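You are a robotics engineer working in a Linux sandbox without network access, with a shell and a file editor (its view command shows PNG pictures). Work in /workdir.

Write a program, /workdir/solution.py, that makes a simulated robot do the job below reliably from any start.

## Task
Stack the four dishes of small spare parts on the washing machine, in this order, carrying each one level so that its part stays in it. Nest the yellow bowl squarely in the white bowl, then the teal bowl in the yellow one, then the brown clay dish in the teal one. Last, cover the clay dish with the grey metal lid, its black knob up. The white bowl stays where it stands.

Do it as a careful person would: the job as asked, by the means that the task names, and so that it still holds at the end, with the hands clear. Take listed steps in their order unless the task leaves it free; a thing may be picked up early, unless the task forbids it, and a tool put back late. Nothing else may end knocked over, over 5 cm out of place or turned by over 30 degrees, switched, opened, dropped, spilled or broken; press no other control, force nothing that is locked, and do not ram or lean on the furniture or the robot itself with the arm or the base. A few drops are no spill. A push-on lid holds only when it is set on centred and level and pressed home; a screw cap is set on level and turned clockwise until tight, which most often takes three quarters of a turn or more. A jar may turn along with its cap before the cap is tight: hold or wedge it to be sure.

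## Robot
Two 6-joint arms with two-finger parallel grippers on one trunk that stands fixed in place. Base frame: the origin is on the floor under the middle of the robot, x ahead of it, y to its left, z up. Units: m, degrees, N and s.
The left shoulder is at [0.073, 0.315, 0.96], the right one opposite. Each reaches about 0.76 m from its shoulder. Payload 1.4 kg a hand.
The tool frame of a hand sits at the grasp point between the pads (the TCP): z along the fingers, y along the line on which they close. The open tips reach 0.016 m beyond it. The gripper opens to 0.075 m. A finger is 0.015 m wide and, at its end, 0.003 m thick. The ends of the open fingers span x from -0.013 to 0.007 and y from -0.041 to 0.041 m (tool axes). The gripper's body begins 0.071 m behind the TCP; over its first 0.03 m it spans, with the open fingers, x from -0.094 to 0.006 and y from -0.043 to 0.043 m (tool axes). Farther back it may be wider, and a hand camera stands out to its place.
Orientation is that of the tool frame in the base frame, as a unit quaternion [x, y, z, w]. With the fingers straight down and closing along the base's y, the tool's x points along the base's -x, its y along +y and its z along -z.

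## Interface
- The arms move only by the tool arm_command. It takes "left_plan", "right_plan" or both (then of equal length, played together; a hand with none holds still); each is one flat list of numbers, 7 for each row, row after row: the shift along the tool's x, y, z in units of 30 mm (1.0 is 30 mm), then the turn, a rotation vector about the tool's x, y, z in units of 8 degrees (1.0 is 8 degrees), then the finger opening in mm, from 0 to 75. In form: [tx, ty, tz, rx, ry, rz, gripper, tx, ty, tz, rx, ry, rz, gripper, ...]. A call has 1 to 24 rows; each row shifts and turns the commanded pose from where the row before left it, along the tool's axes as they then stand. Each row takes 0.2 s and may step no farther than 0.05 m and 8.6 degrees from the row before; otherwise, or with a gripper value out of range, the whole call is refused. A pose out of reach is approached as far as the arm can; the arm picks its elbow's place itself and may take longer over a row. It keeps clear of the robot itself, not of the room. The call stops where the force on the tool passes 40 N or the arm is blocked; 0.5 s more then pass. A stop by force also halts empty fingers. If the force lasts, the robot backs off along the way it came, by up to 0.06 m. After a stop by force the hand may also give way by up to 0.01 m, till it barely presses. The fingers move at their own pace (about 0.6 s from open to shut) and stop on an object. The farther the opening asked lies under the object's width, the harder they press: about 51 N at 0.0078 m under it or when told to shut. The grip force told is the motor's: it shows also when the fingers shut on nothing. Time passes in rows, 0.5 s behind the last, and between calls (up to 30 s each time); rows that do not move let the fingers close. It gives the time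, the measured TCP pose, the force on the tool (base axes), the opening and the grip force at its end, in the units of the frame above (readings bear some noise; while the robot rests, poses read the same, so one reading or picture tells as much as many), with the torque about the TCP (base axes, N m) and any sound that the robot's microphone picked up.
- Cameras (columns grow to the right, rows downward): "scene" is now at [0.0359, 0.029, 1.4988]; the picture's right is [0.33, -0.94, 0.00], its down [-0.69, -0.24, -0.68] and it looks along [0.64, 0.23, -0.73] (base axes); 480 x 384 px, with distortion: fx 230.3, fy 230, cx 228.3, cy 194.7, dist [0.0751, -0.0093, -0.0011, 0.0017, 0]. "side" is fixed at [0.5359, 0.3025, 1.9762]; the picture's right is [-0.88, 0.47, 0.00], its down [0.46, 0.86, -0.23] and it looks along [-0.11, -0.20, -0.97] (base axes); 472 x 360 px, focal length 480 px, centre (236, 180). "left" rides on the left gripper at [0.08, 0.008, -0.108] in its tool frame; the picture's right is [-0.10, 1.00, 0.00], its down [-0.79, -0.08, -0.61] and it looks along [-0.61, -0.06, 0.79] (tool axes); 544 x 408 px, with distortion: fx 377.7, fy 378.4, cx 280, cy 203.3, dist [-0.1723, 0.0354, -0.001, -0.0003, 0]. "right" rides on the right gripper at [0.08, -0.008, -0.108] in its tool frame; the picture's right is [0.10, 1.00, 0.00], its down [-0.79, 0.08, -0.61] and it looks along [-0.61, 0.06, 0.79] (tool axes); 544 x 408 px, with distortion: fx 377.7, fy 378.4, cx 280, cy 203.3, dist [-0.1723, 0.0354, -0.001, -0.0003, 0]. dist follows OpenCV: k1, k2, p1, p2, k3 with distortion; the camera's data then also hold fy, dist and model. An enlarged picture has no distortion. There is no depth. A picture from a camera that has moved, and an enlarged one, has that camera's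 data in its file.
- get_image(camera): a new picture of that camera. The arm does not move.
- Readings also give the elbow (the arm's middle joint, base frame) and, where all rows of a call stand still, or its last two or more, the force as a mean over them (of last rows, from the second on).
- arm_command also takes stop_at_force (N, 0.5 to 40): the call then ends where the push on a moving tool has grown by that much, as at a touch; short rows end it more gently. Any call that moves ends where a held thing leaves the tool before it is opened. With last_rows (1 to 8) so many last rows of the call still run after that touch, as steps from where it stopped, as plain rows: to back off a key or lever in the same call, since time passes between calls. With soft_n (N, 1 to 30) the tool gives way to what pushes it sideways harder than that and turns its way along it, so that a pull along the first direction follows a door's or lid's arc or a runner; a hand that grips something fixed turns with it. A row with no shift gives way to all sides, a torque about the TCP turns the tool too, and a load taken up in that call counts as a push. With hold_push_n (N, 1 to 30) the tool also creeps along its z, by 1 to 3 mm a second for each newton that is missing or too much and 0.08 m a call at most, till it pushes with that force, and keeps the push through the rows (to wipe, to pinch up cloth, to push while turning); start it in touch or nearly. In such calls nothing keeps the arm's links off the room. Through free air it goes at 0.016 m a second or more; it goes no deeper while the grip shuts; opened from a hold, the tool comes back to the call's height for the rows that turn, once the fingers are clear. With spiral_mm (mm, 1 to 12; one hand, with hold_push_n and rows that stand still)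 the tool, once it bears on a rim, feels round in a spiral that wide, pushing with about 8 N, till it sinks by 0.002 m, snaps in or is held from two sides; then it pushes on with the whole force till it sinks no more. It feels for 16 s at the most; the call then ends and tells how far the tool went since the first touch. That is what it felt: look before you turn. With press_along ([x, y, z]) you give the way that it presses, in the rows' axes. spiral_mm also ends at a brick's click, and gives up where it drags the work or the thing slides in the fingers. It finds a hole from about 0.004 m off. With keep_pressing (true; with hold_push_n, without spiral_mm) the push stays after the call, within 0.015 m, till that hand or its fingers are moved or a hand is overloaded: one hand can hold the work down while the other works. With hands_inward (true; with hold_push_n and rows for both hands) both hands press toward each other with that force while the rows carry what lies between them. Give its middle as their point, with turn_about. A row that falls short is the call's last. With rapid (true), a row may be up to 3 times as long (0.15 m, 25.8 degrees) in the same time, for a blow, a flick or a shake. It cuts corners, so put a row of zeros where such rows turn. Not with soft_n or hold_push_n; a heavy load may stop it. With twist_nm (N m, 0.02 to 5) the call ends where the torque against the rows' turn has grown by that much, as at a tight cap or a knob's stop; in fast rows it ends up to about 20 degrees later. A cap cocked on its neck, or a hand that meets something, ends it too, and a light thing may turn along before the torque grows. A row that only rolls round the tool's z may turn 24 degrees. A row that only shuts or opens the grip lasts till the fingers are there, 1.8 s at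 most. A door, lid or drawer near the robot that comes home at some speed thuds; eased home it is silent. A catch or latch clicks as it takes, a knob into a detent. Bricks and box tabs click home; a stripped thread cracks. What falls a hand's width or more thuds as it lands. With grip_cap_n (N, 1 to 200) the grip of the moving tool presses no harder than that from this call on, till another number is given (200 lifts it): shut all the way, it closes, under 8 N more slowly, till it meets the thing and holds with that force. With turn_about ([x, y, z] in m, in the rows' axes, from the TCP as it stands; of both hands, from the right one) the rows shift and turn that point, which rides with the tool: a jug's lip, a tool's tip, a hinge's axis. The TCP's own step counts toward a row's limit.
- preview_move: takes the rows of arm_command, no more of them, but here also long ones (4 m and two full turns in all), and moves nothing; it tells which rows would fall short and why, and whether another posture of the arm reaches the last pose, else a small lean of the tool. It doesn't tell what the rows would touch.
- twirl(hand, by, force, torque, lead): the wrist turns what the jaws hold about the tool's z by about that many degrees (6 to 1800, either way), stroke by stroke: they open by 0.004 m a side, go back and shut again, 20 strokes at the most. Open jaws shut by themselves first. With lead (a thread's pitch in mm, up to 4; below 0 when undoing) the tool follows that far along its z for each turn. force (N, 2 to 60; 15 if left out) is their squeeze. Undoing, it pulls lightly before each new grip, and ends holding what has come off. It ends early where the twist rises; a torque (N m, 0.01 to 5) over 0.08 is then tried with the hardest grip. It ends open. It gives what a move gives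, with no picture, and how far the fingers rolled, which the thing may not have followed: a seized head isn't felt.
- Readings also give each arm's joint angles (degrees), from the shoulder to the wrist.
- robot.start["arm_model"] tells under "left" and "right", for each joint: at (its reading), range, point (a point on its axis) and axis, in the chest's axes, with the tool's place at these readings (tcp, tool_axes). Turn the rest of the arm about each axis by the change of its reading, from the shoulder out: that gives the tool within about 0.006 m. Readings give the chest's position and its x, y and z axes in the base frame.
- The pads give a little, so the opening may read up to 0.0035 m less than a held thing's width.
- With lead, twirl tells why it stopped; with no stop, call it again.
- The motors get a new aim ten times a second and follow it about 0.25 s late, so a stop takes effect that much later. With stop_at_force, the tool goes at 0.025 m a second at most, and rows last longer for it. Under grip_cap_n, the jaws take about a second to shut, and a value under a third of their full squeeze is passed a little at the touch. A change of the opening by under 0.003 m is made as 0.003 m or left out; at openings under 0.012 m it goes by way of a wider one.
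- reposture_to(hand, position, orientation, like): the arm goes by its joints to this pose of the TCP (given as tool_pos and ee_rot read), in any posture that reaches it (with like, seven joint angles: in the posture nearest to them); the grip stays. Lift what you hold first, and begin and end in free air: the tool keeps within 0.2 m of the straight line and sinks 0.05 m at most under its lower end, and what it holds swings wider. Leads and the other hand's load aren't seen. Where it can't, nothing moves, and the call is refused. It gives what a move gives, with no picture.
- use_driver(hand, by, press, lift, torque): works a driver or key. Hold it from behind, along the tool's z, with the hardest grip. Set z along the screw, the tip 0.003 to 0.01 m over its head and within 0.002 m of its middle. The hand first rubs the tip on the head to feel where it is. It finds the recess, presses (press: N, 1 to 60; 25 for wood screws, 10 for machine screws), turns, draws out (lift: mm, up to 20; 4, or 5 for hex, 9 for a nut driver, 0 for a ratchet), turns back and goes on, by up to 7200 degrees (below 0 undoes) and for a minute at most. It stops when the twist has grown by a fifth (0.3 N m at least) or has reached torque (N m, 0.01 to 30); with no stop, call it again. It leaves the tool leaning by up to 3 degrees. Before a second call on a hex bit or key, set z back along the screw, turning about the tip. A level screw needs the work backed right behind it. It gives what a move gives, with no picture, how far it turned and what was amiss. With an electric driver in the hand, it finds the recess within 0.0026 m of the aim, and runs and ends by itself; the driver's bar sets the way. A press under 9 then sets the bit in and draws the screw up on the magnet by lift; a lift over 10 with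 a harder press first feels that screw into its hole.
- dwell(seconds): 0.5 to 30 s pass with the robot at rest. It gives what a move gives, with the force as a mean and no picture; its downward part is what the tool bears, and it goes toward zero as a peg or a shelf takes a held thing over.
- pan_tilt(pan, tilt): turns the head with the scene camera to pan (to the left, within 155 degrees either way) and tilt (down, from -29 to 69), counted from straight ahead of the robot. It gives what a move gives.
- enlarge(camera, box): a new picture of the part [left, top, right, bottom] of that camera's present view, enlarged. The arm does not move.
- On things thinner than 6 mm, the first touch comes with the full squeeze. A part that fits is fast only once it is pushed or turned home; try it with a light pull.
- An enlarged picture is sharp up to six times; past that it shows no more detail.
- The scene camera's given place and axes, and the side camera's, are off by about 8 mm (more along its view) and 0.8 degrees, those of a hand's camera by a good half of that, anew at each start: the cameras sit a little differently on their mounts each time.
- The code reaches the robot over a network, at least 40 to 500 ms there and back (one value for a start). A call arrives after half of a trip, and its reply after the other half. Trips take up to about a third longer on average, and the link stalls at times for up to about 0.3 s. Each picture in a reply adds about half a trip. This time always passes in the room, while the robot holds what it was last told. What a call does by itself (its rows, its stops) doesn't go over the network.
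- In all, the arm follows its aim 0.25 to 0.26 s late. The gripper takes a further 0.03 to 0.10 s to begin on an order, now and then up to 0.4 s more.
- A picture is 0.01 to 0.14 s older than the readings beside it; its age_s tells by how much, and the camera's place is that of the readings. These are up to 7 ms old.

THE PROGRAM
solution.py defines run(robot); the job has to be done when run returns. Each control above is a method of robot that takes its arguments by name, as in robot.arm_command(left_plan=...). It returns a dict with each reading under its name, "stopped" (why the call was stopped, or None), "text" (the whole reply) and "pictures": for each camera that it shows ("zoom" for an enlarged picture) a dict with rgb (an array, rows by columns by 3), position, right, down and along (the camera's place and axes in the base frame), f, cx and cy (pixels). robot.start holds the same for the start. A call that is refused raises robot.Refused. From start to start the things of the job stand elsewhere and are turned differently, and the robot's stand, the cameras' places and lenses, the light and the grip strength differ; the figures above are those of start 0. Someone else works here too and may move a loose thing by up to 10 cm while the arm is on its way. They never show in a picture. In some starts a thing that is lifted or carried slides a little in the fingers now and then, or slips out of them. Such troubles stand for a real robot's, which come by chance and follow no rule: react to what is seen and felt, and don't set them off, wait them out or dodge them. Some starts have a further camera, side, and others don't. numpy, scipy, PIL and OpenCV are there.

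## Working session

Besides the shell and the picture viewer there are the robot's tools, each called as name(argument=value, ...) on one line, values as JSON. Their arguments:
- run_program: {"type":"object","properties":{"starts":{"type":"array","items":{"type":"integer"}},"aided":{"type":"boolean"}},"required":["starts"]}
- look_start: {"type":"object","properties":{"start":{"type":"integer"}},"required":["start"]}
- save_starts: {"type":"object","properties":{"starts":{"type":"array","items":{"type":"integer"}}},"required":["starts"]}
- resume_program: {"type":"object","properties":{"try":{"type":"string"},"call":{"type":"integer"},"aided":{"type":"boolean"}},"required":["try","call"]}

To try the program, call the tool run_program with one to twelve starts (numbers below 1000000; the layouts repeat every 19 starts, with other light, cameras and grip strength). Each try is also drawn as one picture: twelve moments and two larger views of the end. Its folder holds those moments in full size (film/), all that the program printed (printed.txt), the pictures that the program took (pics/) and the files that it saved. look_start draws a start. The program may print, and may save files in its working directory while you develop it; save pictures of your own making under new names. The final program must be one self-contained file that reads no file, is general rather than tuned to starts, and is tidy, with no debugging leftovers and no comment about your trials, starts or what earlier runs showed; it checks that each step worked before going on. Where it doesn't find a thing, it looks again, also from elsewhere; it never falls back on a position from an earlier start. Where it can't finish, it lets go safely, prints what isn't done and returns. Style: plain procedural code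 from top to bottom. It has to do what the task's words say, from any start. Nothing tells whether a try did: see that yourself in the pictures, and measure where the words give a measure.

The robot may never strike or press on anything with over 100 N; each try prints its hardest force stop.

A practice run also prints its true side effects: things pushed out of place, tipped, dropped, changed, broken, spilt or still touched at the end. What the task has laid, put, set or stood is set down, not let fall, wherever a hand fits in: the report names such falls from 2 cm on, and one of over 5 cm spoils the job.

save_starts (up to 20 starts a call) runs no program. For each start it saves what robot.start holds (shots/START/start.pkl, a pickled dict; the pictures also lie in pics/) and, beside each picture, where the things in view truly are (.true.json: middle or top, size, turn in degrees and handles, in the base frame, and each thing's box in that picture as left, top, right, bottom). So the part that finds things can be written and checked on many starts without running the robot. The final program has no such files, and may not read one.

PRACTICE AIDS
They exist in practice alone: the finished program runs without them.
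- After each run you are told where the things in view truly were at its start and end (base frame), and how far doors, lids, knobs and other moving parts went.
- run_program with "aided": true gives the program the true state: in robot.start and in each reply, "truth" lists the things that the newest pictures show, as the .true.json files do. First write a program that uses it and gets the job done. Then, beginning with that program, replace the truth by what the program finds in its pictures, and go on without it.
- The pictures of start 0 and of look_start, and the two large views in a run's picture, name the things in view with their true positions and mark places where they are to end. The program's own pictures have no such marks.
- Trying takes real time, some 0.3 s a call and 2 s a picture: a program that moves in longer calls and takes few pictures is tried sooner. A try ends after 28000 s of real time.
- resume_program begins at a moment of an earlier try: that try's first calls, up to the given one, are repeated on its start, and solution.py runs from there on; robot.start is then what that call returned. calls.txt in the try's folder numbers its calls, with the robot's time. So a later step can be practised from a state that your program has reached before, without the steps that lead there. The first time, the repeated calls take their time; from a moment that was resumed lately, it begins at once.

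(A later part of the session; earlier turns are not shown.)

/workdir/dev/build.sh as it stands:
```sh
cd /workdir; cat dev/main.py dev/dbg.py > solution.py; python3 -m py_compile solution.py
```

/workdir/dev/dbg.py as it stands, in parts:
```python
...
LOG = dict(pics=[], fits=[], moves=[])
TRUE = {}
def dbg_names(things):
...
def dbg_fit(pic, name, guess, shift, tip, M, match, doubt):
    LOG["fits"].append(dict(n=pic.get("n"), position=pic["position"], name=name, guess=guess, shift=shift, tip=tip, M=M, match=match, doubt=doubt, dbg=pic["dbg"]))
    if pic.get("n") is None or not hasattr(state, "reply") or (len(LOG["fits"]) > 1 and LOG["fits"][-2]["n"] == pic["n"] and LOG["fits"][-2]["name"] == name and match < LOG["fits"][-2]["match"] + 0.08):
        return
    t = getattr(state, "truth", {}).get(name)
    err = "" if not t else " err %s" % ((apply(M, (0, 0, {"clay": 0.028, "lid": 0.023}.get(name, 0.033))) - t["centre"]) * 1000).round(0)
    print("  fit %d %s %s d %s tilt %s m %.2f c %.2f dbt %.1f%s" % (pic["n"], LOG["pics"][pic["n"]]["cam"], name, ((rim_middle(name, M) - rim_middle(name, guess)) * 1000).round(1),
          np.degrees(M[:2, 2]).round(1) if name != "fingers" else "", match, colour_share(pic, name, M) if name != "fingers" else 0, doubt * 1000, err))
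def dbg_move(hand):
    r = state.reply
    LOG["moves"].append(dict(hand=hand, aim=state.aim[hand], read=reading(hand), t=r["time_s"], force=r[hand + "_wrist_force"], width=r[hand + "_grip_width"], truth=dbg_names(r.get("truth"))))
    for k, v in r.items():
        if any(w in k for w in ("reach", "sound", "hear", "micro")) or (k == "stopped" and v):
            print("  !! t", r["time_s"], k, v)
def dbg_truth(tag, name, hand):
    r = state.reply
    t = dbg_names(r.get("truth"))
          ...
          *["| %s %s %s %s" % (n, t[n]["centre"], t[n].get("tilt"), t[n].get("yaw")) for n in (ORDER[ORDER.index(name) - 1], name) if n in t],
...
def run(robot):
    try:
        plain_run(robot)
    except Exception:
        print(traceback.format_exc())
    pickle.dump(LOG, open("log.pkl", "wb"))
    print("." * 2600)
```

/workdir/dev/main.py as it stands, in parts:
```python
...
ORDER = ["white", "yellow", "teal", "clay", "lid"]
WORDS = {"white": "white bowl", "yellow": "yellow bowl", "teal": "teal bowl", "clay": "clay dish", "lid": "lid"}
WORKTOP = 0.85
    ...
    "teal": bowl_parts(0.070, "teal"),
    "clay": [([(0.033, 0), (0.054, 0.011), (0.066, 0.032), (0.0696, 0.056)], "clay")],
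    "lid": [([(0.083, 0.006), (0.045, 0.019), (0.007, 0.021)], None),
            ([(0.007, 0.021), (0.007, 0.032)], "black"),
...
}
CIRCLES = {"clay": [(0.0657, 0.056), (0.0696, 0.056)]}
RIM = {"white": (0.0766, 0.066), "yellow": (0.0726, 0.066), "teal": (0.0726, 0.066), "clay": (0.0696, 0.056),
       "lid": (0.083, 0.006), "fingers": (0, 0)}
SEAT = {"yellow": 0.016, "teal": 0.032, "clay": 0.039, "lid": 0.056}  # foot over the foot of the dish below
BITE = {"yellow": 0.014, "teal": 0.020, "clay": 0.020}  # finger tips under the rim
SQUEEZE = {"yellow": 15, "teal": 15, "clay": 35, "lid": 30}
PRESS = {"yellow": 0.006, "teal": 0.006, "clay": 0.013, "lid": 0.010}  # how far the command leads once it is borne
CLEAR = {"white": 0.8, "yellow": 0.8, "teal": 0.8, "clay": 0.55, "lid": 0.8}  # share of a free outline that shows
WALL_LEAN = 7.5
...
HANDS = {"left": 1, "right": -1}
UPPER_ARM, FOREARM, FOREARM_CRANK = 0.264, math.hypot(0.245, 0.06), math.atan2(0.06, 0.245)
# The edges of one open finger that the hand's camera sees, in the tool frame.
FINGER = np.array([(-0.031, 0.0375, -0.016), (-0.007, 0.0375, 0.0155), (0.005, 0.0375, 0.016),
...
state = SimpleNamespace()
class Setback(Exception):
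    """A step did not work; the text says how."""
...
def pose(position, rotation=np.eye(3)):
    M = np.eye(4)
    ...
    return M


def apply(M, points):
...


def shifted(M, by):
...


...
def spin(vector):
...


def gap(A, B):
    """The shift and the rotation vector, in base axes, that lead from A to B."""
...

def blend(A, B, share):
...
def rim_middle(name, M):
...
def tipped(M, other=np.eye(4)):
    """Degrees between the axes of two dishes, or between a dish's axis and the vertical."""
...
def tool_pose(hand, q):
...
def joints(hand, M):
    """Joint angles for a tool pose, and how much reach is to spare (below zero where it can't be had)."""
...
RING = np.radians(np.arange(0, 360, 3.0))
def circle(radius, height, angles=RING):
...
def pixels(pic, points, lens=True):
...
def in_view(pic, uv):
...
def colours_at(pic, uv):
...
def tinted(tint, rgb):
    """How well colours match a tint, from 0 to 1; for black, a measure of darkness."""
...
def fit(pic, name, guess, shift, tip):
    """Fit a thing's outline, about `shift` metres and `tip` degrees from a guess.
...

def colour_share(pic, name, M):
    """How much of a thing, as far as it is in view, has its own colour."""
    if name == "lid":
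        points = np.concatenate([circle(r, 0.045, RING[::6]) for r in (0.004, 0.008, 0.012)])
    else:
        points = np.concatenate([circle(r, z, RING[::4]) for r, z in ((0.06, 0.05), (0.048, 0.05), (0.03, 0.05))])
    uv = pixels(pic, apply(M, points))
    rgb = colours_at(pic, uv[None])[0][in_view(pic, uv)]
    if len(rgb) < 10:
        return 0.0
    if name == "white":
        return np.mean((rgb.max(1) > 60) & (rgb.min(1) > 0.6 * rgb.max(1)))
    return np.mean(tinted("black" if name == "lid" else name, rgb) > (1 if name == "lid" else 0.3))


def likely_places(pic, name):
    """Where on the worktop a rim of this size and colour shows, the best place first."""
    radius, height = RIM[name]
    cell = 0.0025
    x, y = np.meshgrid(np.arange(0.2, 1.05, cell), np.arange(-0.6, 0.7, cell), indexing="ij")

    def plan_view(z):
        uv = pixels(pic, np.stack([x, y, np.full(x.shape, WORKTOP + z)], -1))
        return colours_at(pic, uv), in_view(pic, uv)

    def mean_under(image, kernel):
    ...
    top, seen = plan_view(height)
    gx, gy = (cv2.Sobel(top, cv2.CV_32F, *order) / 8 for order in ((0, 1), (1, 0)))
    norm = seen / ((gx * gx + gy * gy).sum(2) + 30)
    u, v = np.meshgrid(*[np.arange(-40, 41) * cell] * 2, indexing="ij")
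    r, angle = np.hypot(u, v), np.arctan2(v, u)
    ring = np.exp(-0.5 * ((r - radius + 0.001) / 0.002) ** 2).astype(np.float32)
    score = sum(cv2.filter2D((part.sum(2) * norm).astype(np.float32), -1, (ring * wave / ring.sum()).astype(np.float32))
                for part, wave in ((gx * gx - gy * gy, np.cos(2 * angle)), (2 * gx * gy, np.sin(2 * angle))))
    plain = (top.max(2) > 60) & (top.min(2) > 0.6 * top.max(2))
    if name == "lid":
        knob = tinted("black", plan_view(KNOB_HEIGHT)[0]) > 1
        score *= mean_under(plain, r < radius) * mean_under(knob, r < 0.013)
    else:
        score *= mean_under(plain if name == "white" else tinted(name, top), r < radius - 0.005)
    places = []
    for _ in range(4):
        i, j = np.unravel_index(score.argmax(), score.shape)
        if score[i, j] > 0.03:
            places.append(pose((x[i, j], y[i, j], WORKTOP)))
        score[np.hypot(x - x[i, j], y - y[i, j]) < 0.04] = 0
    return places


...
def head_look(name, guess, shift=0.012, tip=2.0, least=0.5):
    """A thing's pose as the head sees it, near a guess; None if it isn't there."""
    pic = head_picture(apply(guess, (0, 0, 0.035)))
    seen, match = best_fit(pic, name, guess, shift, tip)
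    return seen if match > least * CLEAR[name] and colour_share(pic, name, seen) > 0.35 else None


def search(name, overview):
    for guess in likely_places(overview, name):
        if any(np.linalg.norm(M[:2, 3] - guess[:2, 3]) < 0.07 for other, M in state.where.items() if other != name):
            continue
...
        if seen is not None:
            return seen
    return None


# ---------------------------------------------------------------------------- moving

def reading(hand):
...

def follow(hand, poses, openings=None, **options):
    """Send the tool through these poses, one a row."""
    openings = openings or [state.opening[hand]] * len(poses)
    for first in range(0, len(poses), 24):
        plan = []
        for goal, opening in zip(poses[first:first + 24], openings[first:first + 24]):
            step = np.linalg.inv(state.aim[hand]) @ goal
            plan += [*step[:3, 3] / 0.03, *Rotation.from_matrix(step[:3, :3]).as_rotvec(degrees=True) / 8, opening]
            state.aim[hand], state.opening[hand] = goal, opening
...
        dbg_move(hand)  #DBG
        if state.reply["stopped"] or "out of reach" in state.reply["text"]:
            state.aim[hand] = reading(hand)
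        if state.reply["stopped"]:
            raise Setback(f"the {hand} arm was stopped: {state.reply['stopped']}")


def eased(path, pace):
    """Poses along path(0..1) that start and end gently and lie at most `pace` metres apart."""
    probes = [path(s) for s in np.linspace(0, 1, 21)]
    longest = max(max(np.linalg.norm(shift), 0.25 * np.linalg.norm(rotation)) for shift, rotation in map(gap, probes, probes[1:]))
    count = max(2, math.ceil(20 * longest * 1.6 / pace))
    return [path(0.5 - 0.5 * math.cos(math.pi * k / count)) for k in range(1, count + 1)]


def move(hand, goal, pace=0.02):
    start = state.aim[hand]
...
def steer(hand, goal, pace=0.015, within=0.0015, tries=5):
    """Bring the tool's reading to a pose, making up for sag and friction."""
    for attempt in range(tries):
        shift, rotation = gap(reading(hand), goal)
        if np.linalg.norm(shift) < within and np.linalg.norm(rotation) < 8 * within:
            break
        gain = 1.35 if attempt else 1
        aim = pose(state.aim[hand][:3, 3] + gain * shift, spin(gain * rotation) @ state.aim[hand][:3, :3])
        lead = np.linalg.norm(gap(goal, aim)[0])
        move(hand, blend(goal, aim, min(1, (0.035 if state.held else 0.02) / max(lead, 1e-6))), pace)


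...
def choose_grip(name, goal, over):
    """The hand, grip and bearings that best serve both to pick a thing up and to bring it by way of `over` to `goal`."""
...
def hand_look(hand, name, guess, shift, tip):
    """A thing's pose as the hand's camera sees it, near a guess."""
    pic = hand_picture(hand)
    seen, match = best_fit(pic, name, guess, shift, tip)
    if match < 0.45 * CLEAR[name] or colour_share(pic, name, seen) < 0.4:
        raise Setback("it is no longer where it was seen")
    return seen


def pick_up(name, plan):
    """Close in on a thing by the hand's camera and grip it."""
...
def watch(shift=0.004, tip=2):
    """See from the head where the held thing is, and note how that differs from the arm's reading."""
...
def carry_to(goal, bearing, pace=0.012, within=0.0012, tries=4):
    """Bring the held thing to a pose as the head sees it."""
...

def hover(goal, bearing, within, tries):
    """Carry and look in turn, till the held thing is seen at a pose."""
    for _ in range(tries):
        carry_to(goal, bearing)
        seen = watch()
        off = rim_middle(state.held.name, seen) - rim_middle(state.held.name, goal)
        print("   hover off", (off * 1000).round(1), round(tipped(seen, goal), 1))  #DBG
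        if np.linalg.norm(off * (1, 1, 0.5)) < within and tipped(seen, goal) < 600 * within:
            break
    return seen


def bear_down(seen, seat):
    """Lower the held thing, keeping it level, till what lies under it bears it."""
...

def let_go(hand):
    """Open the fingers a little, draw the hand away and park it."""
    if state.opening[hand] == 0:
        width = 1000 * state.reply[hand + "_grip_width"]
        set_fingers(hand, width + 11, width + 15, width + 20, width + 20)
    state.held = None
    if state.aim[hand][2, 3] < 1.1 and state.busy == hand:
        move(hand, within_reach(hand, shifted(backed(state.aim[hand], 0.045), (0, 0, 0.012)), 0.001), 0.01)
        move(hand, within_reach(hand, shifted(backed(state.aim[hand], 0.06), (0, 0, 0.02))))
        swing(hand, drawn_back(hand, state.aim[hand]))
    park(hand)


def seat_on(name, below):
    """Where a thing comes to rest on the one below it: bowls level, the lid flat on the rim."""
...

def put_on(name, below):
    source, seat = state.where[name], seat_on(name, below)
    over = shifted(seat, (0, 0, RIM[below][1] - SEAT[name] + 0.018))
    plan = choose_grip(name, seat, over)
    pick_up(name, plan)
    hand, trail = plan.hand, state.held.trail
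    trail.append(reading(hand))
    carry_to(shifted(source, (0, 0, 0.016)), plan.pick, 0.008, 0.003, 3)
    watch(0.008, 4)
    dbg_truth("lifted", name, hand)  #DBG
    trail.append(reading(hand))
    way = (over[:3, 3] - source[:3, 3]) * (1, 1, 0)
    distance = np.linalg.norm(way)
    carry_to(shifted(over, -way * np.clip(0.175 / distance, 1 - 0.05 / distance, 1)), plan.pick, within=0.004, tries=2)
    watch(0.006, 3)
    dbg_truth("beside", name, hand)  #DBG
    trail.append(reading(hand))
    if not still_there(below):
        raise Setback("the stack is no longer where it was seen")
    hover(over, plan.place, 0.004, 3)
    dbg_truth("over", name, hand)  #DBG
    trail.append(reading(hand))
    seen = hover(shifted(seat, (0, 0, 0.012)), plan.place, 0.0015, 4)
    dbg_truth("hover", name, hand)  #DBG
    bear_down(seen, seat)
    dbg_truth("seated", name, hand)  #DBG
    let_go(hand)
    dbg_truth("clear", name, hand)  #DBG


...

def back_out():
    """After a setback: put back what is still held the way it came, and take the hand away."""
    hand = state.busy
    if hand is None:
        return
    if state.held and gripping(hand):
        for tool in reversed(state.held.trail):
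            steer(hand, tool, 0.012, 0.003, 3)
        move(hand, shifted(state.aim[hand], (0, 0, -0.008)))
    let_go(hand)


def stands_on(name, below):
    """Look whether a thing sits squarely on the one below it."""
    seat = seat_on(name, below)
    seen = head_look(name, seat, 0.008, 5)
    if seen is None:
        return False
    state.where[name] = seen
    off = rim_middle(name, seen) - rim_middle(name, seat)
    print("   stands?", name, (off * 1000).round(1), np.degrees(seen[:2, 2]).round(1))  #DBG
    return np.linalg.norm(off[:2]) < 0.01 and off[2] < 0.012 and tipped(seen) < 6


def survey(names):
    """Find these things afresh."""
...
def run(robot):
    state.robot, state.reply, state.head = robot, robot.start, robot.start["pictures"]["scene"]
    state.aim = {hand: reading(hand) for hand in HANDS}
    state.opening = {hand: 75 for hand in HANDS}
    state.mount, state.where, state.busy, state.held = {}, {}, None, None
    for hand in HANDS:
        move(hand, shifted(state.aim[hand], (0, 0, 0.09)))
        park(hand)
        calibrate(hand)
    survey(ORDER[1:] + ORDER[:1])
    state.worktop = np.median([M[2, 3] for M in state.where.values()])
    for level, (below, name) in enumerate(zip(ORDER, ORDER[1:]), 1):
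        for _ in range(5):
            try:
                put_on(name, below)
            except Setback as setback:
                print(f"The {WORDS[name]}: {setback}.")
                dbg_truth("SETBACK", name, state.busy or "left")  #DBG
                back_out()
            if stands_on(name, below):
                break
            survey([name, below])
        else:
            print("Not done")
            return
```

View /workdir/pics/m.png

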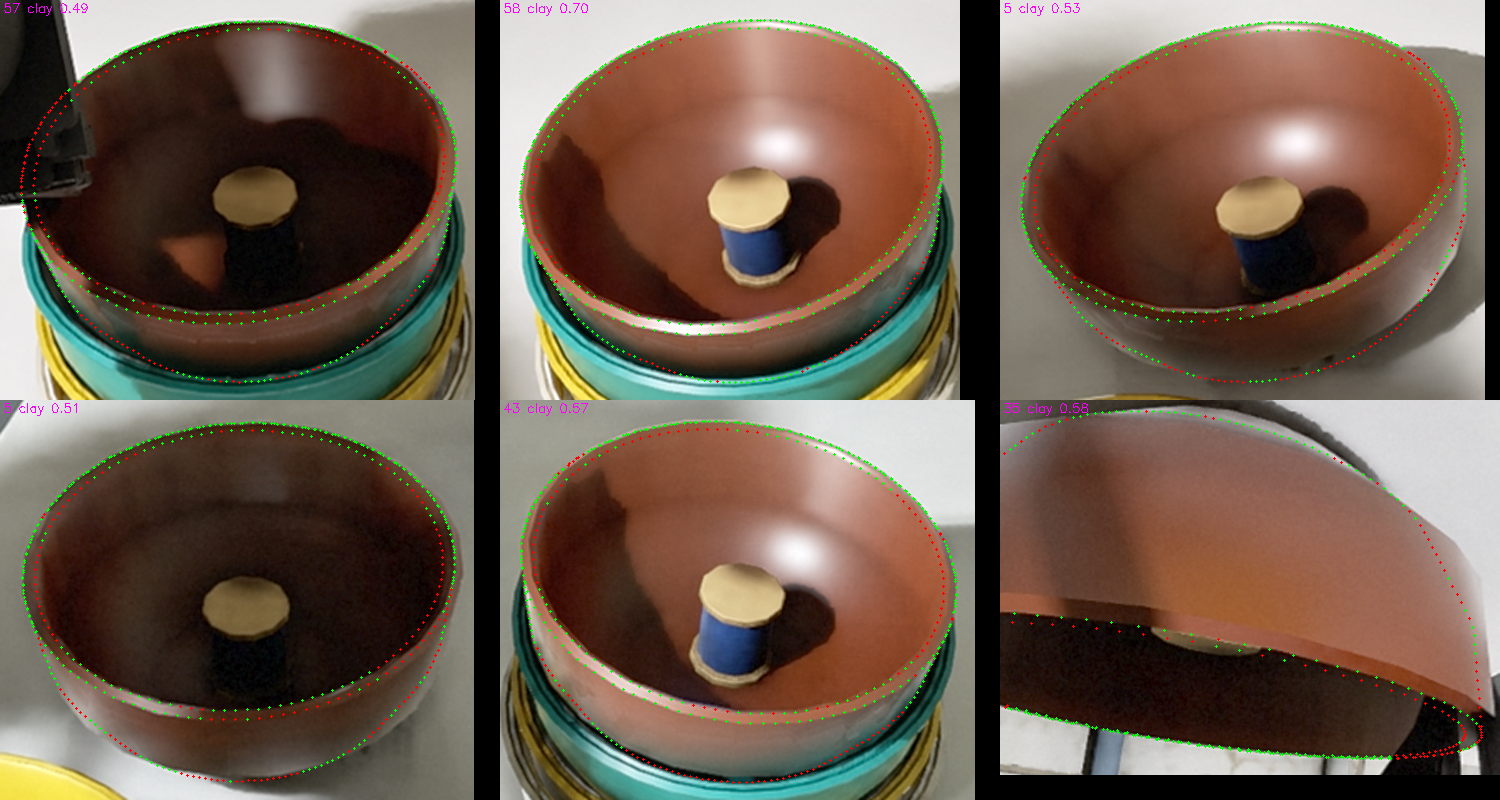

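```bash
cd /workdir && python3 - <<'E'
s=open('dev/main.py').read()
def rep(a,b,cnt=1):
    global s
    assert s.count(a)>=1,a
    s=s.replace(a,b)
def between(a,b,new):
    global s
    i=s.index(a);j=s.index(b,i);s=s[:i]+new+s[j:]
rep('(0.0696, 0.056)','(0.0694, 0.056)');rep('(0.0657, 0.056)','(0.0655, 0.056)');rep('(0.083, 0.006)','(0.0826, 0.006)')
rep('''# The edges of one open finger''','''PLAY = np.array([0.2, 0.62, 0.42, 0.28, 0.32, 0.18])  # degrees by which friction holds each joint back
# The edges of one open finger''')
between('def follow(','def eased(','''def follow(hand, poses, openings=None, **options):
    """Send the tool through these poses, one a row, leading each joint by its play."""
    openings = openings or [state.opening[hand]] * len(poses)
    for first in range(0, len(poses), 24):
        plan = []
        for goal, opening in zip(poses[first:first + 24], openings[first:first + 24]):
            q = joints(hand, goal)[0]
            change = q - joints(hand, state.aim[hand])[0]
            state.lead[hand] += (PLAY * np.sign(change) - state.lead[hand]) * np.minimum(abs(change) / 0.35, 1)
            sent = tool_pose(hand, q + state.lead[hand]) @ np.linalg.inv(tool_pose(hand, q)) @ goal
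            step = np.linalg.inv(state.sent[hand]) @ sent
            plan += [*step[:3, 3] / 0.03, *Rotation.from_matrix(step[:3, :3]).as_rotvec(degrees=True) / 8, opening]
            state.aim[hand], state.sent[hand], state.opening[hand] = goal, sent, opening
        state.reply = state.robot.arm_command(**{hand + "_plan": [float(v) for v in plan]}, **options)
        dbg_move(hand)  #DBG
        if state.reply["stopped"] or "out of reach" in state.reply["text"]:
            start_from_reading(hand)
        if state.reply["stopped"]:
            raise Setback(f"the {hand} arm was stopped: {state.reply['stopped']}")


def start_from_reading(hand):
    state.aim[hand], state.sent[hand], state.lead[hand] = reading(hand), reading(hand), np.zeros(6)


''')
rep('0.034))','0.028))')
rep('''    for attempt in range(tries):
        shift, rotation = gap(reading(hand), goal)''','''    for _ in range(tries):
        shift, rotation = gap(reading(hand), goal)''')
rep('''        gain = 1.35 if attempt else 1
        aim = pose(state.aim[hand][:3, 3] + gain * shift, spin(gain * rotation) @ state.aim[hand][:3, :3])''','''        aim = pose(state.aim[hand][:3, 3] + shift, spin(rotation) @ state.aim[hand][:3, :3])''')
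rep('(0.035 if state.held else 0.02)','(0.04 if state.held else 0.02)')
between('def colour_share(','def likely_places(','''def looks_right(pic, name, M):
    """Whether the lid shows its black knob and the white bowl its pale inside; the others' tints count in the fit."""
    if name not in ("white", "lid"):
        return True
    rings = ((0.004, 0.045), (0.008, 0.045), (0.012, 0.045)) if name == "lid" else ((0.06, 0.05), (0.048, 0.05), (0.03, 0.05))
    uv = pixels(pic, apply(M, np.concatenate([circle(r, z, RING[::4]) for r, z in rings])))
    rgb = colours_at(pic, uv[None])[0][in_view(pic, uv)]
    return len(rgb) > 10 and np.mean(tinted("black", rgb) > 1 if name == "lid" else pale(rgb)) > 0.4


def pale(rgb):
    return (rgb.max(-1) > 60) & (rgb.min(-1) > 0.6 * rgb.max(-1))


''')
rep('''    plain = (top.max(2) > 60) & (top.min(2) > 0.6 * top.max(2))
''','')
rep('mean_under(plain, r','mean_under(pale(top), r');rep('mean_under(plain if','mean_under(pale(top) if')
rep('and colour_share(pic, name, seen) > 0.35 else','and looks_right(pic, name, seen) else')
rep('or colour_share(pic, name, seen) < 0.4:','or not looks_right(pic, name, seen):')
rep('def likely_places(pic, name):','def likely_places(pic, name, foot):')
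rep('"""Where on the worktop a rim of this size and colour shows, the best place first."""','"""Where a thing with its foot at this height shows its rim and colour, the best place first."""')
rep('np.full(x.shape, WORKTOP + z)','np.full(x.shape, foot + z)');rep('pose((x[i, j], y[i, j], WORKTOP))','pose((x[i, j], y[i, j], foot))')
between('def search(','# ----------------------------------------------------------------------------  moving'.replace('  moving',' moving'),'''def search(name, overview):
    foot = state.where[name][2, 3] if name in state.stack and name in state.where else state.worktop
    taken = [M[:2, 3] for other, M in state.where.items() if other != name and not {name, other} <= set(state.stack)]
    for guess in likely_places(overview, name, foot):
        if all(np.linalg.norm(place - guess[:2, 3]) > 0.07 for place in taken):
            seen = head_look(name, guess, 0.015, 1.0, 0.65)
            if seen is not None:
                return seen
    return None


''')
between('def hover(','def let_go(','''def bear_down(seat, bearing):
    """Lower the held thing in small steps, keeping it level and centred, till what lies under it bears it."""
    name, hand, excess = state.held.name, state.held.hand, 0
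    carry_to(shifted(seat, (0, 0, 0.026)), bearing, within=0.002, tries=2)
    seen = watch()
    for _ in range(20):
        off = rim_middle(name, seen) - rim_middle(name, seat)
        aside = np.linalg.norm(off[:2])
        step = 0.004 if aside < 0.002 or excess else 0.002
        before = reading(hand) @ state.held.hold
        pivot, R = rim_middle(name, before), spin(0.7 * np.cross(seen[:3, 2], seat[:3, 2]))
        move(hand, pose(pivot - 0.7 * off * (1, 1, 0) - (0, 0, step), R) @ pose(-pivot) @ state.aim[hand])
        felt = pivot - rim_middle(name, reading(hand) @ state.held.hold)
        before, seen = seen, watch(0.003, 1.5)
        sunk = (felt[2] + before[2, 3] - seen[2, 3]) / 2
        excess = 0 if sunk > 0.7 * step else excess + step - sunk
        print("   bear", ((rim_middle(name, seen) - rim_middle(name, seat)) * 1000).round(1), np.degrees(seen[:2, 2]).round(1), "sunk %.1f excess %.1f" % (sunk * 1000, excess * 1000))  #DBG
        dbg_truth("down", name, hand)  #DBG
        if sunk < 0.0015 and excess > (0.007 if off[2] < 0.012 and aside < 0.002 else 0.013):
            break
        if off[2] < -0.022:
            raise Setback("nothing bears it where it should come to rest")
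    return seen


''')
between('def put_on(','def back_out(','''def above(name, below):
    return pose(rim_middle(below, state.where[below]) + (0, 0, 0.025))


def put_on(name, below):
    source, home = state.where[name], state.home[name]
    plan = choose_grip(name, seat_on(name, below), above(name, below))
    pick_up(name, plan)
    hand, trail = plan.hand, state.held.trail
    trail.append(reading(hand))
    carry_to(shifted(source, (0, 0, 0.016)), plan.pick, 0.008, 0.003, 3)
    watch(0.008, 4)
    dbg_truth("lifted", name, hand)  #DBG
    trail.append(reading(hand))
    over = above(name, below)
    if np.linalg.norm(source[:2, 3] - over[:2, 3]) < 0.12:
        carry_to(pose((*source[:2, 3], over[2, 3])), plan.pick, within=0.004, tries=2)
    way = (over[:3, 3] - home[:3, 3]) * (1, 1, 0)
    distance = np.linalg.norm(way)
    beside = shifted(over, -way * np.clip(0.175 / distance, 1 - 0.05 / distance, 1))
    carry_to(beside, plan.pick, within=0.004, tries=2)
    watch(0.006, 3)
    dbg_truth("beside", name, hand)  #DBG
    trail.append(reading(hand))
    seen = head_look(below, state.where[below], 0.004, 2, 0.7)
    if seen is not None:
        state.where[below] = seen
    over = above(name, below)
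    for share in (0.2, 0.45, 1):
        carry_to(blend(beside, over, share), plan.pick + share * (plan.place - plan.pick), tries=1)
        dbg_truth("way", name, hand)  #DBG
    for _ in range(3):
        seen = watch(0.005, 2)
        print("   over", ((seen[:3, 3] - over[:3, 3]) * 1000).round(1), round(tipped(seen), 1))  #DBG
        if np.linalg.norm(gap(seen, over)[0]) < 0.006 and tipped(seen) < 2.5:
            break
        carry_to(over, plan.place, within=0.002, tries=2)
    trail.append(reading(hand))
    seat = seat_on(name, below)
    seen = bear_down(seat, plan.place)
    if seen[2, 3] > seat[2, 3] + 0.016:
        raise Setback("it comes to rest too high")
    dbg_truth("seated", name, hand)  #DBG
    let_go(hand)
    dbg_truth("clear", name, hand)  #DBG


''')
rep('''    state.aim = {hand: reading(hand) for hand in HANDS}
''','''    state.aim, state.sent, state.lead = {}, {}, {}
    for hand in HANDS:
        start_from_reading(hand)
''')
rep('state.mount, state.where, state.busy, state.held = {}, {}, None, None','state.mount, state.where, state.busy, state.held = {}, {}, None, None\n    state.stack, state.worktop = ["white"], WORKTOP')
between('    for level, (below, name)','        else:\n            print("Not done")','''    state.home = dict(state.where)
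    for below, name in zip(ORDER, ORDER[1:]):
        for _ in range(4):
            try:
                put_on(name, below)
            except Setback as setback:
                print(f"The {WORDS[name]}: {setback}.")
                dbg_truth("SETBACK", name, state.busy or "left")  #DBG
                back_out()
            if stands_on(name, below):
                state.stack.append(name)
                break
            survey([name])
            if np.linalg.norm(state.where[name][:2, 3] - state.where[below][:2, 3]) > 0.12:
                state.home[name] = state.where[name]
                survey([below])
''')
rep('''PRESS = {"yellow": 0.006, "teal": 0.006, "clay": 0.013, "lid": 0.010}  # how far the command leads once it is borne
''','')
rep('SEAT = {"yellow": 0.016, "teal": 0.032, "clay": 0.039,','SEAT = {"yellow": 0.017, "teal": 0.029, "clay": 0.037,')
rep('off[2] < 0.012 and tipped(seen) < 6','off[2] < 0.014 and tipped(seen) < 6')
open('dev/main.py','w').write(s)

d=open('dev/dbg.py').read()
d=d.replace('''colour_share(pic, name, M) if name != "fingers" else 0''','''looks_right(pic, name, M)''').replace('c %.2f','c %d')
d=d.replace('aim=state.aim[hand],','aim=state.aim[hand], sent=state.sent[hand],')
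d=d.replace('TRUE = {}','''import builtins
OUT = []
def print(*a):
    OUT.append(" ".join(str(v) for v in a))''')
d=d.replace('''    print("." * 2600)''','''    open("dbg.txt", "w").write("\\n".join(OUT) + "\\n")
    builtins.print("\\n".join(l[:170] for l in OUT if l.startswith(("The ", "Not", "Trace", "Done")) or "stands?" in l or "!!" in l))''')
open('dev/dbg.py','w').write(d)
E
sh dev/build.sh; python3 -m pyflakes solution.py 2>/dev/null | head
```

```text
(no output)
```

run_program(starts=[17,3,5], aided=true)

```text
start 17: the program ran to its end; ended at 132 s after 110 calls; force stops 2, the hardest at 40 N; side effects: fruit bowl is still touched; picture: runs/012_start17/film.png
truly, at the start (base frame, m): plastic bowl middle [0.55, 0.329, 0.883], turned 90.0 degrees; breakfast bowl top [0.61, 0.129, 0.855], turned 90.0 degrees; plastic bowl middle [0.73, -0.061, 0.883], turned 90.0 degrees; mill bowl top [0.55, 0.329, 0.855], turned 90.0 degrees; clay bowl middle [0.73, 0.309, 0.878], turned 90.0 degrees; fruit bowl top [0.73, -0.061, 0.855], turned 90.0 degrees; pot lid middle [0.55, -0.081, 0.873], turned 90.0 degrees; tumble dryer power button middle [0.434, 0.62, 0.76], slid to -0.0 (shut 0.0, open 0.002); tumble dryer start button middle [0.434, 0.515, 0.76], slid to -0.0 (shut 0.0, open 0.002); washing machine start button middle [0.454, -0.125, 0.76], slid to -0.0 (shut 0.0, open 0.002); clothes peg middle [0.533, 0.52, 0.855], turned 121.0 degrees; tumble dryer program dial middle [0.426, 0.775, 0.776], turned to -0.0 degrees (shut 0.0, open 315.0); arm of a red peg middle [0.541, 0.527, 0.855], turned to -0.0 degrees (shut 0.0, open 22.0); clothes peg middle [0.531, 0.685, 0.855], turned -164.0 degrees; arm of a pink peg middle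 [0.526, 0.695, 0.855], turned to -0.0 degrees (shut 0.0, open 22.0); clothes peg middle [0.556, 0.58, 0.855], turned 113.0 degrees
truly, at the end (base frame, m): plastic bowl middle [0.611, 0.129, 0.896], turned 85.0 degrees; breakfast bowl top [0.61, 0.129, 0.855], turned 90.0 degrees; plastic bowl middle [0.683, -0.026, 0.953], turned 99.0 degrees; mill bowl top [0.612, 0.129, 0.868], turned 85.0 degrees; clay bowl middle [0.73, 0.309, 0.878], turned 90.0 degrees; fruit bowl top [0.682, -0.027, 0.925], turned 99.0 degrees; pot lid middle [0.55, -0.081, 0.873], turned 90.0 degrees; tap washer middle [0.683, -0.025, 0.927], turned 101.0 degrees; bowl middle [0.61, 0.129, 0.883], turned 90.0 degrees; coat button middle [0.619, 0.128, 0.871], turned 106.0 degrees; hex nut middle [0.61, 0.129, 0.859], turned 90.0 degrees; detergent pump middle [0.902, -0.07, 1.059], slid to -0.0 (shut 0.0, open 0.013); clothes peg middle [0.533, 0.52, 0.855], turned 121.0 degrees; washing machine program dial middle [0.446, 0.135, 0.776], turned to -0.0 degrees (shut 0.0, open 315.0); arm of a red peg middle [0.541, 0.527, 0.855], turned to -0.0 degrees (shut 0.0, open 22.0); detergent bottle middle [0.92, -0.07, 0.937], turned -90.0 degrees
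truly, parts that move: tumble dryer power button slides from 0 (shut) to 2 (open) mm: -0 at the start, -0 to -0 on the way, -0 at the end; tumble dryer start button slides from 0 (shut) to 2 (open) mm: -0 at the start, -0 to -0 on the way, -0 at the end; washing machine start button slides from 0 (shut) to 2 (open) mm: -0 at the start, -0 to -0 on the way, -0 at the end; tumble dryer program dial turns from 0 (shut) to 315 (open) degrees: -0 at the start, -0 to -0 on the way, -0 at the end; arm of a red peg turns from 0 (shut) to 22 (open) degrees: -0 at the start, -0 to -0 on the way, -0 at the end; arm of a pink peg turns from 0 (shut) to 22 (open) degrees: -0 at the start, -0 to -0 on the way, -0 at the end; arm of a pink peg turns from 0 (shut) to 22 (open) degrees: -0 at the start, -0 to -0 on the way, -0 at the end; arm of a pink peg turns from 0 (shut) to 22 (open) degrees: -0 at the start, -0 to -0 on the way, -0 at the end
   stands? yellow [ 0.4 -0.2 -4.1] [-0.7  0.3]
  !! t 127.4 stopped stopped in row 5 (right hand): the force on the tool passed its limit at 40 N (the readings are from after the stop); the commanded pose is now the m
The teal bowl: the right arm was stopped: stopped in row 5 (right hand): the force on the tool passed its limit at 40 N (the readings are from after the stop); the comman
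  !! t 131.7 stopped stopped in row 4 (right hand): the force on the tool passed its limit at 40 N (the readings are from after the stop); the commanded pose is now the m
Traceback (most recent call last):
  File "solution.py", line 799, in run
    put_on(name, below)
    ~~~~~~^^^^^^^^^^^^^
  File "solution.py", line 726, in put_on
    ca

start 3: the program ran to its end; ended at 308 s after 246 calls; force stops 0; side effects: none; picture: runs/012_start3/film.png
truly, at the start (base frame, m): plastic bowl middle [0.5, 0.257, 0.883], turned 90.0 degrees; breakfast bowl top [0.56, 0.057, 0.855], turned 90.0 degrees; plastic bowl middle [0.68, -0.133, 0.883], turned 90.0 degrees; mill bowl top [0.5, 0.257, 0.855], turned 90.0 degrees; clay bowl middle [0.68, 0.237, 0.878], turned 90.0 degrees; fruit bowl top [0.68, -0.133, 0.855], turned 90.0 degrees; pot lid middle [0.49, -0.138, 0.873], turned -12.0 degrees; washing machine start button middle [0.404, -0.175, 0.76], slid to -0.0 (shut 0.0, open 0.002); coat button middle [0.5, 0.257, 0.857], turned 90.0 degrees; washing machine soap drawer middle [0.487, 0.266, 0.77], slid to 0.0 (shut 0.0, open 0.2); tumble dryer start button middle [0.384, 0.465, 0.76], slid to -0.0 (shut 0.0, open 0.002); clothes peg middle [0.483, 0.47, 0.855], turned 121.0 degrees; arm of a red peg middle [0.491, 0.477, 0.855], turned to -0.0 degrees (shut 0.0, open 22.0); washing machine program dial middle [0.396, 0.085, 0.776], turned to -0.0 degrees (shut 0.0, open 315.0); washing machine power button middle [0.404, -0.07, 0.76], slid to -0.0 (shut 0.0, open 0.002); clothes peg middle [0.506, 0.53, 0.855], turned 113.0 degrees
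truly, at the end (base frame, m): plastic bowl middle [0.564, 0.058, 0.906], turned 71.0 degrees; breakfast bowl top [0.564, 0.058, 0.855], turned 89.0 degrees; plastic bowl middle [0.564, 0.058, 0.933], turned 107.0 degrees; mill bowl top [0.564, 0.058, 0.878], turned 71.0 degrees; clay bowl middle [0.565, 0.059, 0.97], turned 69.0 degrees; fruit bowl top [0.564, 0.058, 0.905], turned 107.0 degrees; pot lid middle [0.567, 0.059, 1.021], turned 8.0 degrees; clothes peg middle [0.466, 0.574, 0.855], turned 53.0 degrees; arm of a yellow peg middle [0.476, 0.569, 0.855], turned to -0.0 degrees (shut 0.0, open 22.0); clothes peg middle [0.483, 0.47, 0.855], turned 121.0 degrees; arm of a red peg middle [0.491, 0.477, 0.855], turned to -0.0 degrees (shut 0.0, open 22.0); clothes peg middle [0.506, 0.53, 0.855], turned 113.0 degrees; arm of a blue peg middle [0.515, 0.536, 0.855], turned to -0.0 degrees (shut 0.0, open 22.0); clothes peg middle [0.481, 0.635, 0.855], turned -164.0 degrees; arm of a pink peg middle [0.476, 0.645, 0.855], turned to -0.0 degrees (shut 0.0, open 22.0); arm of a pink peg middle [0.465, 0.682, 0.855], turned to -0.0 degrees (shut 0.0, open 22.0)
truly, parts that move: washing machine start button slides from 0 (shut) to 2 (open) mm: -0 at the start, -0 to -0 on the way, -0 at the end; washing machine soap drawer slides from 0 (shut) to 200 (open) mm: 0 at the start, 0 to 0 on the way, 0 at the end; tumble dryer start button slides from 0 (shut) to 2 (open) mm: -0 at the start, -0 to -0 on the way, -0 at the end; arm of a red peg turns from 0 (shut) to 22 (open) degrees: -0 at the start, -0 to -0 on the way, -0 at the end; washing machine program dial turns from 0 (shut) to 315 (open) degrees: -0 at the start, -0 to -0 on the way, -0 at the end; washing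 machine power button slides from 0 (shut) to 2 (open) mm: -0 at the start, -0 to -0 on the way, -0 at the end; arm of a blue peg turns from 0 (shut) to 22 (open) degrees: -0 at the start, -0 to -0 on the way, -0 at the end; arm of a green peg turns from 0 (shut) to 22 (open) degrees: -0 at the start, -0 to -0 on the way, -0 at the end
   stands? yellow [ 2.6 -0.1  5.3] [-0.6  1.1]
   stands? teal [1.  1.7 3.6] [-0.9 -1. ]
   stands? clay [0.6 0.4 0.9] [-0.8  1.1]
   stands? lid [-0.2 -0.5  2.5] [-0.9  1.4]

start 5: the program ran to its end; ended at 327 s after 228 calls; force stops 0; side effects: none; picture: runs/012_start5/film.png
truly, at the start (base frame, m): plastic bowl middle [0.45, 0.254, 0.883], turned 90.0 degrees; breakfast bowl top [0.51, 0.054, 0.855], turned 90.0 degrees; plastic bowl middle [0.63, -0.136, 0.883], turned 90.0 degrees; mill bowl top [0.45, 0.254, 0.855], turned 90.0 degrees; clay bowl middle [0.63, 0.234, 0.878], turned 90.0 degrees; fruit bowl top [0.63, -0.136, 0.855], turned 90.0 degrees; pot lid middle [0.439, -0.121, 0.873], turned -91.0 degrees; coat button middle [0.45, 0.254, 0.857], turned 90.0 degrees; washing machine soap drawer middle [0.437, 0.266, 0.77], slid to 0.0 (shut 0.0, open 0.2); washing machine start button middle [0.354, -0.175, 0.76], slid to -0.0 (shut 0.0, open 0.002); tumble dryer start button middle [0.334, 0.465, 0.76], slid to -0.0 (shut 0.0, open 0.002); clothes peg middle [0.433, 0.47, 0.855], turned 121.0 degrees; arm of a red peg middle [0.441, 0.477, 0.855], turned to -0.0 degrees (shut 0.0, open 22.0); washing machine program dial middle [0.346, 0.085, 0.776], turned to -0.0 degrees (shut 0.0, open 315.0); clothes peg middle [0.456, 0.53, 0.855], turned 113.0 degrees; tap washer middle [0.63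, -0.136, 0.857], turned 90.0 degrees
truly, at the end (base frame, m): plastic bowl middle [0.513, 0.054, 0.905], turned 67.0 degrees; breakfast bowl top [0.513, 0.054, 0.855], turned 88.0 degrees; plastic bowl middle [0.513, 0.055, 0.932], turned 103.0 degrees; mill bowl top [0.512, 0.054, 0.877], turned 67.0 degrees; clay bowl middle [0.515, 0.052, 0.967], turned 73.0 degrees; fruit bowl top [0.513, 0.055, 0.904], turned 103.0 degrees; pot lid middle [0.511, 0.054, 1.017], turned -73.0 degrees; clothes peg middle [0.416, 0.574, 0.855], turned 53.0 degrees; arm of a yellow peg middle [0.426, 0.569, 0.855], turned to -0.0 degrees (shut 0.0, open 22.0); clothes peg middle [0.456, 0.53, 0.855], turned 113.0 degrees; clothes peg middle [0.433, 0.47, 0.855], turned 121.0 degrees; arm of a red peg middle [0.441, 0.477, 0.855], turned to -0.0 degrees (shut 0.0, open 22.0); arm of a blue peg middle [0.465, 0.536, 0.855], turned to -0.0 degrees (shut 0.0, open 22.0); clothes peg middle [0.431, 0.635, 0.855], turned -164.0 degrees; arm of a pink peg middle [0.426, 0.645, 0.855], turned to -0.0 degrees (shut 0.0, open 22.0); clothes peg middle [0.5, 0.595, 0.855], turned 41.0 degrees
truly, parts that move: washing machine soap drawer slides from 0 (shut) to 200 (open) mm: 0 at the start, 0 to 0 on the way, 0 at the end; washing machine start button slides from 0 (shut) to 2 (open) mm: -0 at the start, -0 to -0 on the way, -0 at the end; tumble dryer start button slides from 0 (shut) to 2 (open) mm: -0 at the start, -0 to -0 on the way, -0 at the end; arm of a red peg turns from 0 (shut) to 22 (open) degrees: -0 at the start, -0 to -0 on the way, -0 at the end; washing machine program dial turns from 0 (shut) to 315 (open) degrees: -0 at the start, -0 to -0 on the way, -0 at the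 end; arm of a yellow peg turns from 0 (shut) to 22 (open) degrees: -0 at the start, -0 to -0 on the way, -0 at the end; arm of a blue peg turns from 0 (shut) to 22 (open) degrees: -0 at the start, -0 to -0 on the way, -0 at the end; arm of a pink peg turns from 0 (shut) to 22 (open) degrees: -0 at the start, -0 to -0 on the way, -0 at the end
   stands? yellow [ 1.8 -0.7  5.4] [-0.1  0.3]
   stands? teal [ 0.4  0.7 -2.1] [-0.4 -0.9]
   stands? clay [-1.1 -0.5  3.9] [-3.8  3.6]
   stands? lid [ 0.8 -1.5  0.1] [-4.3  3.7]
```

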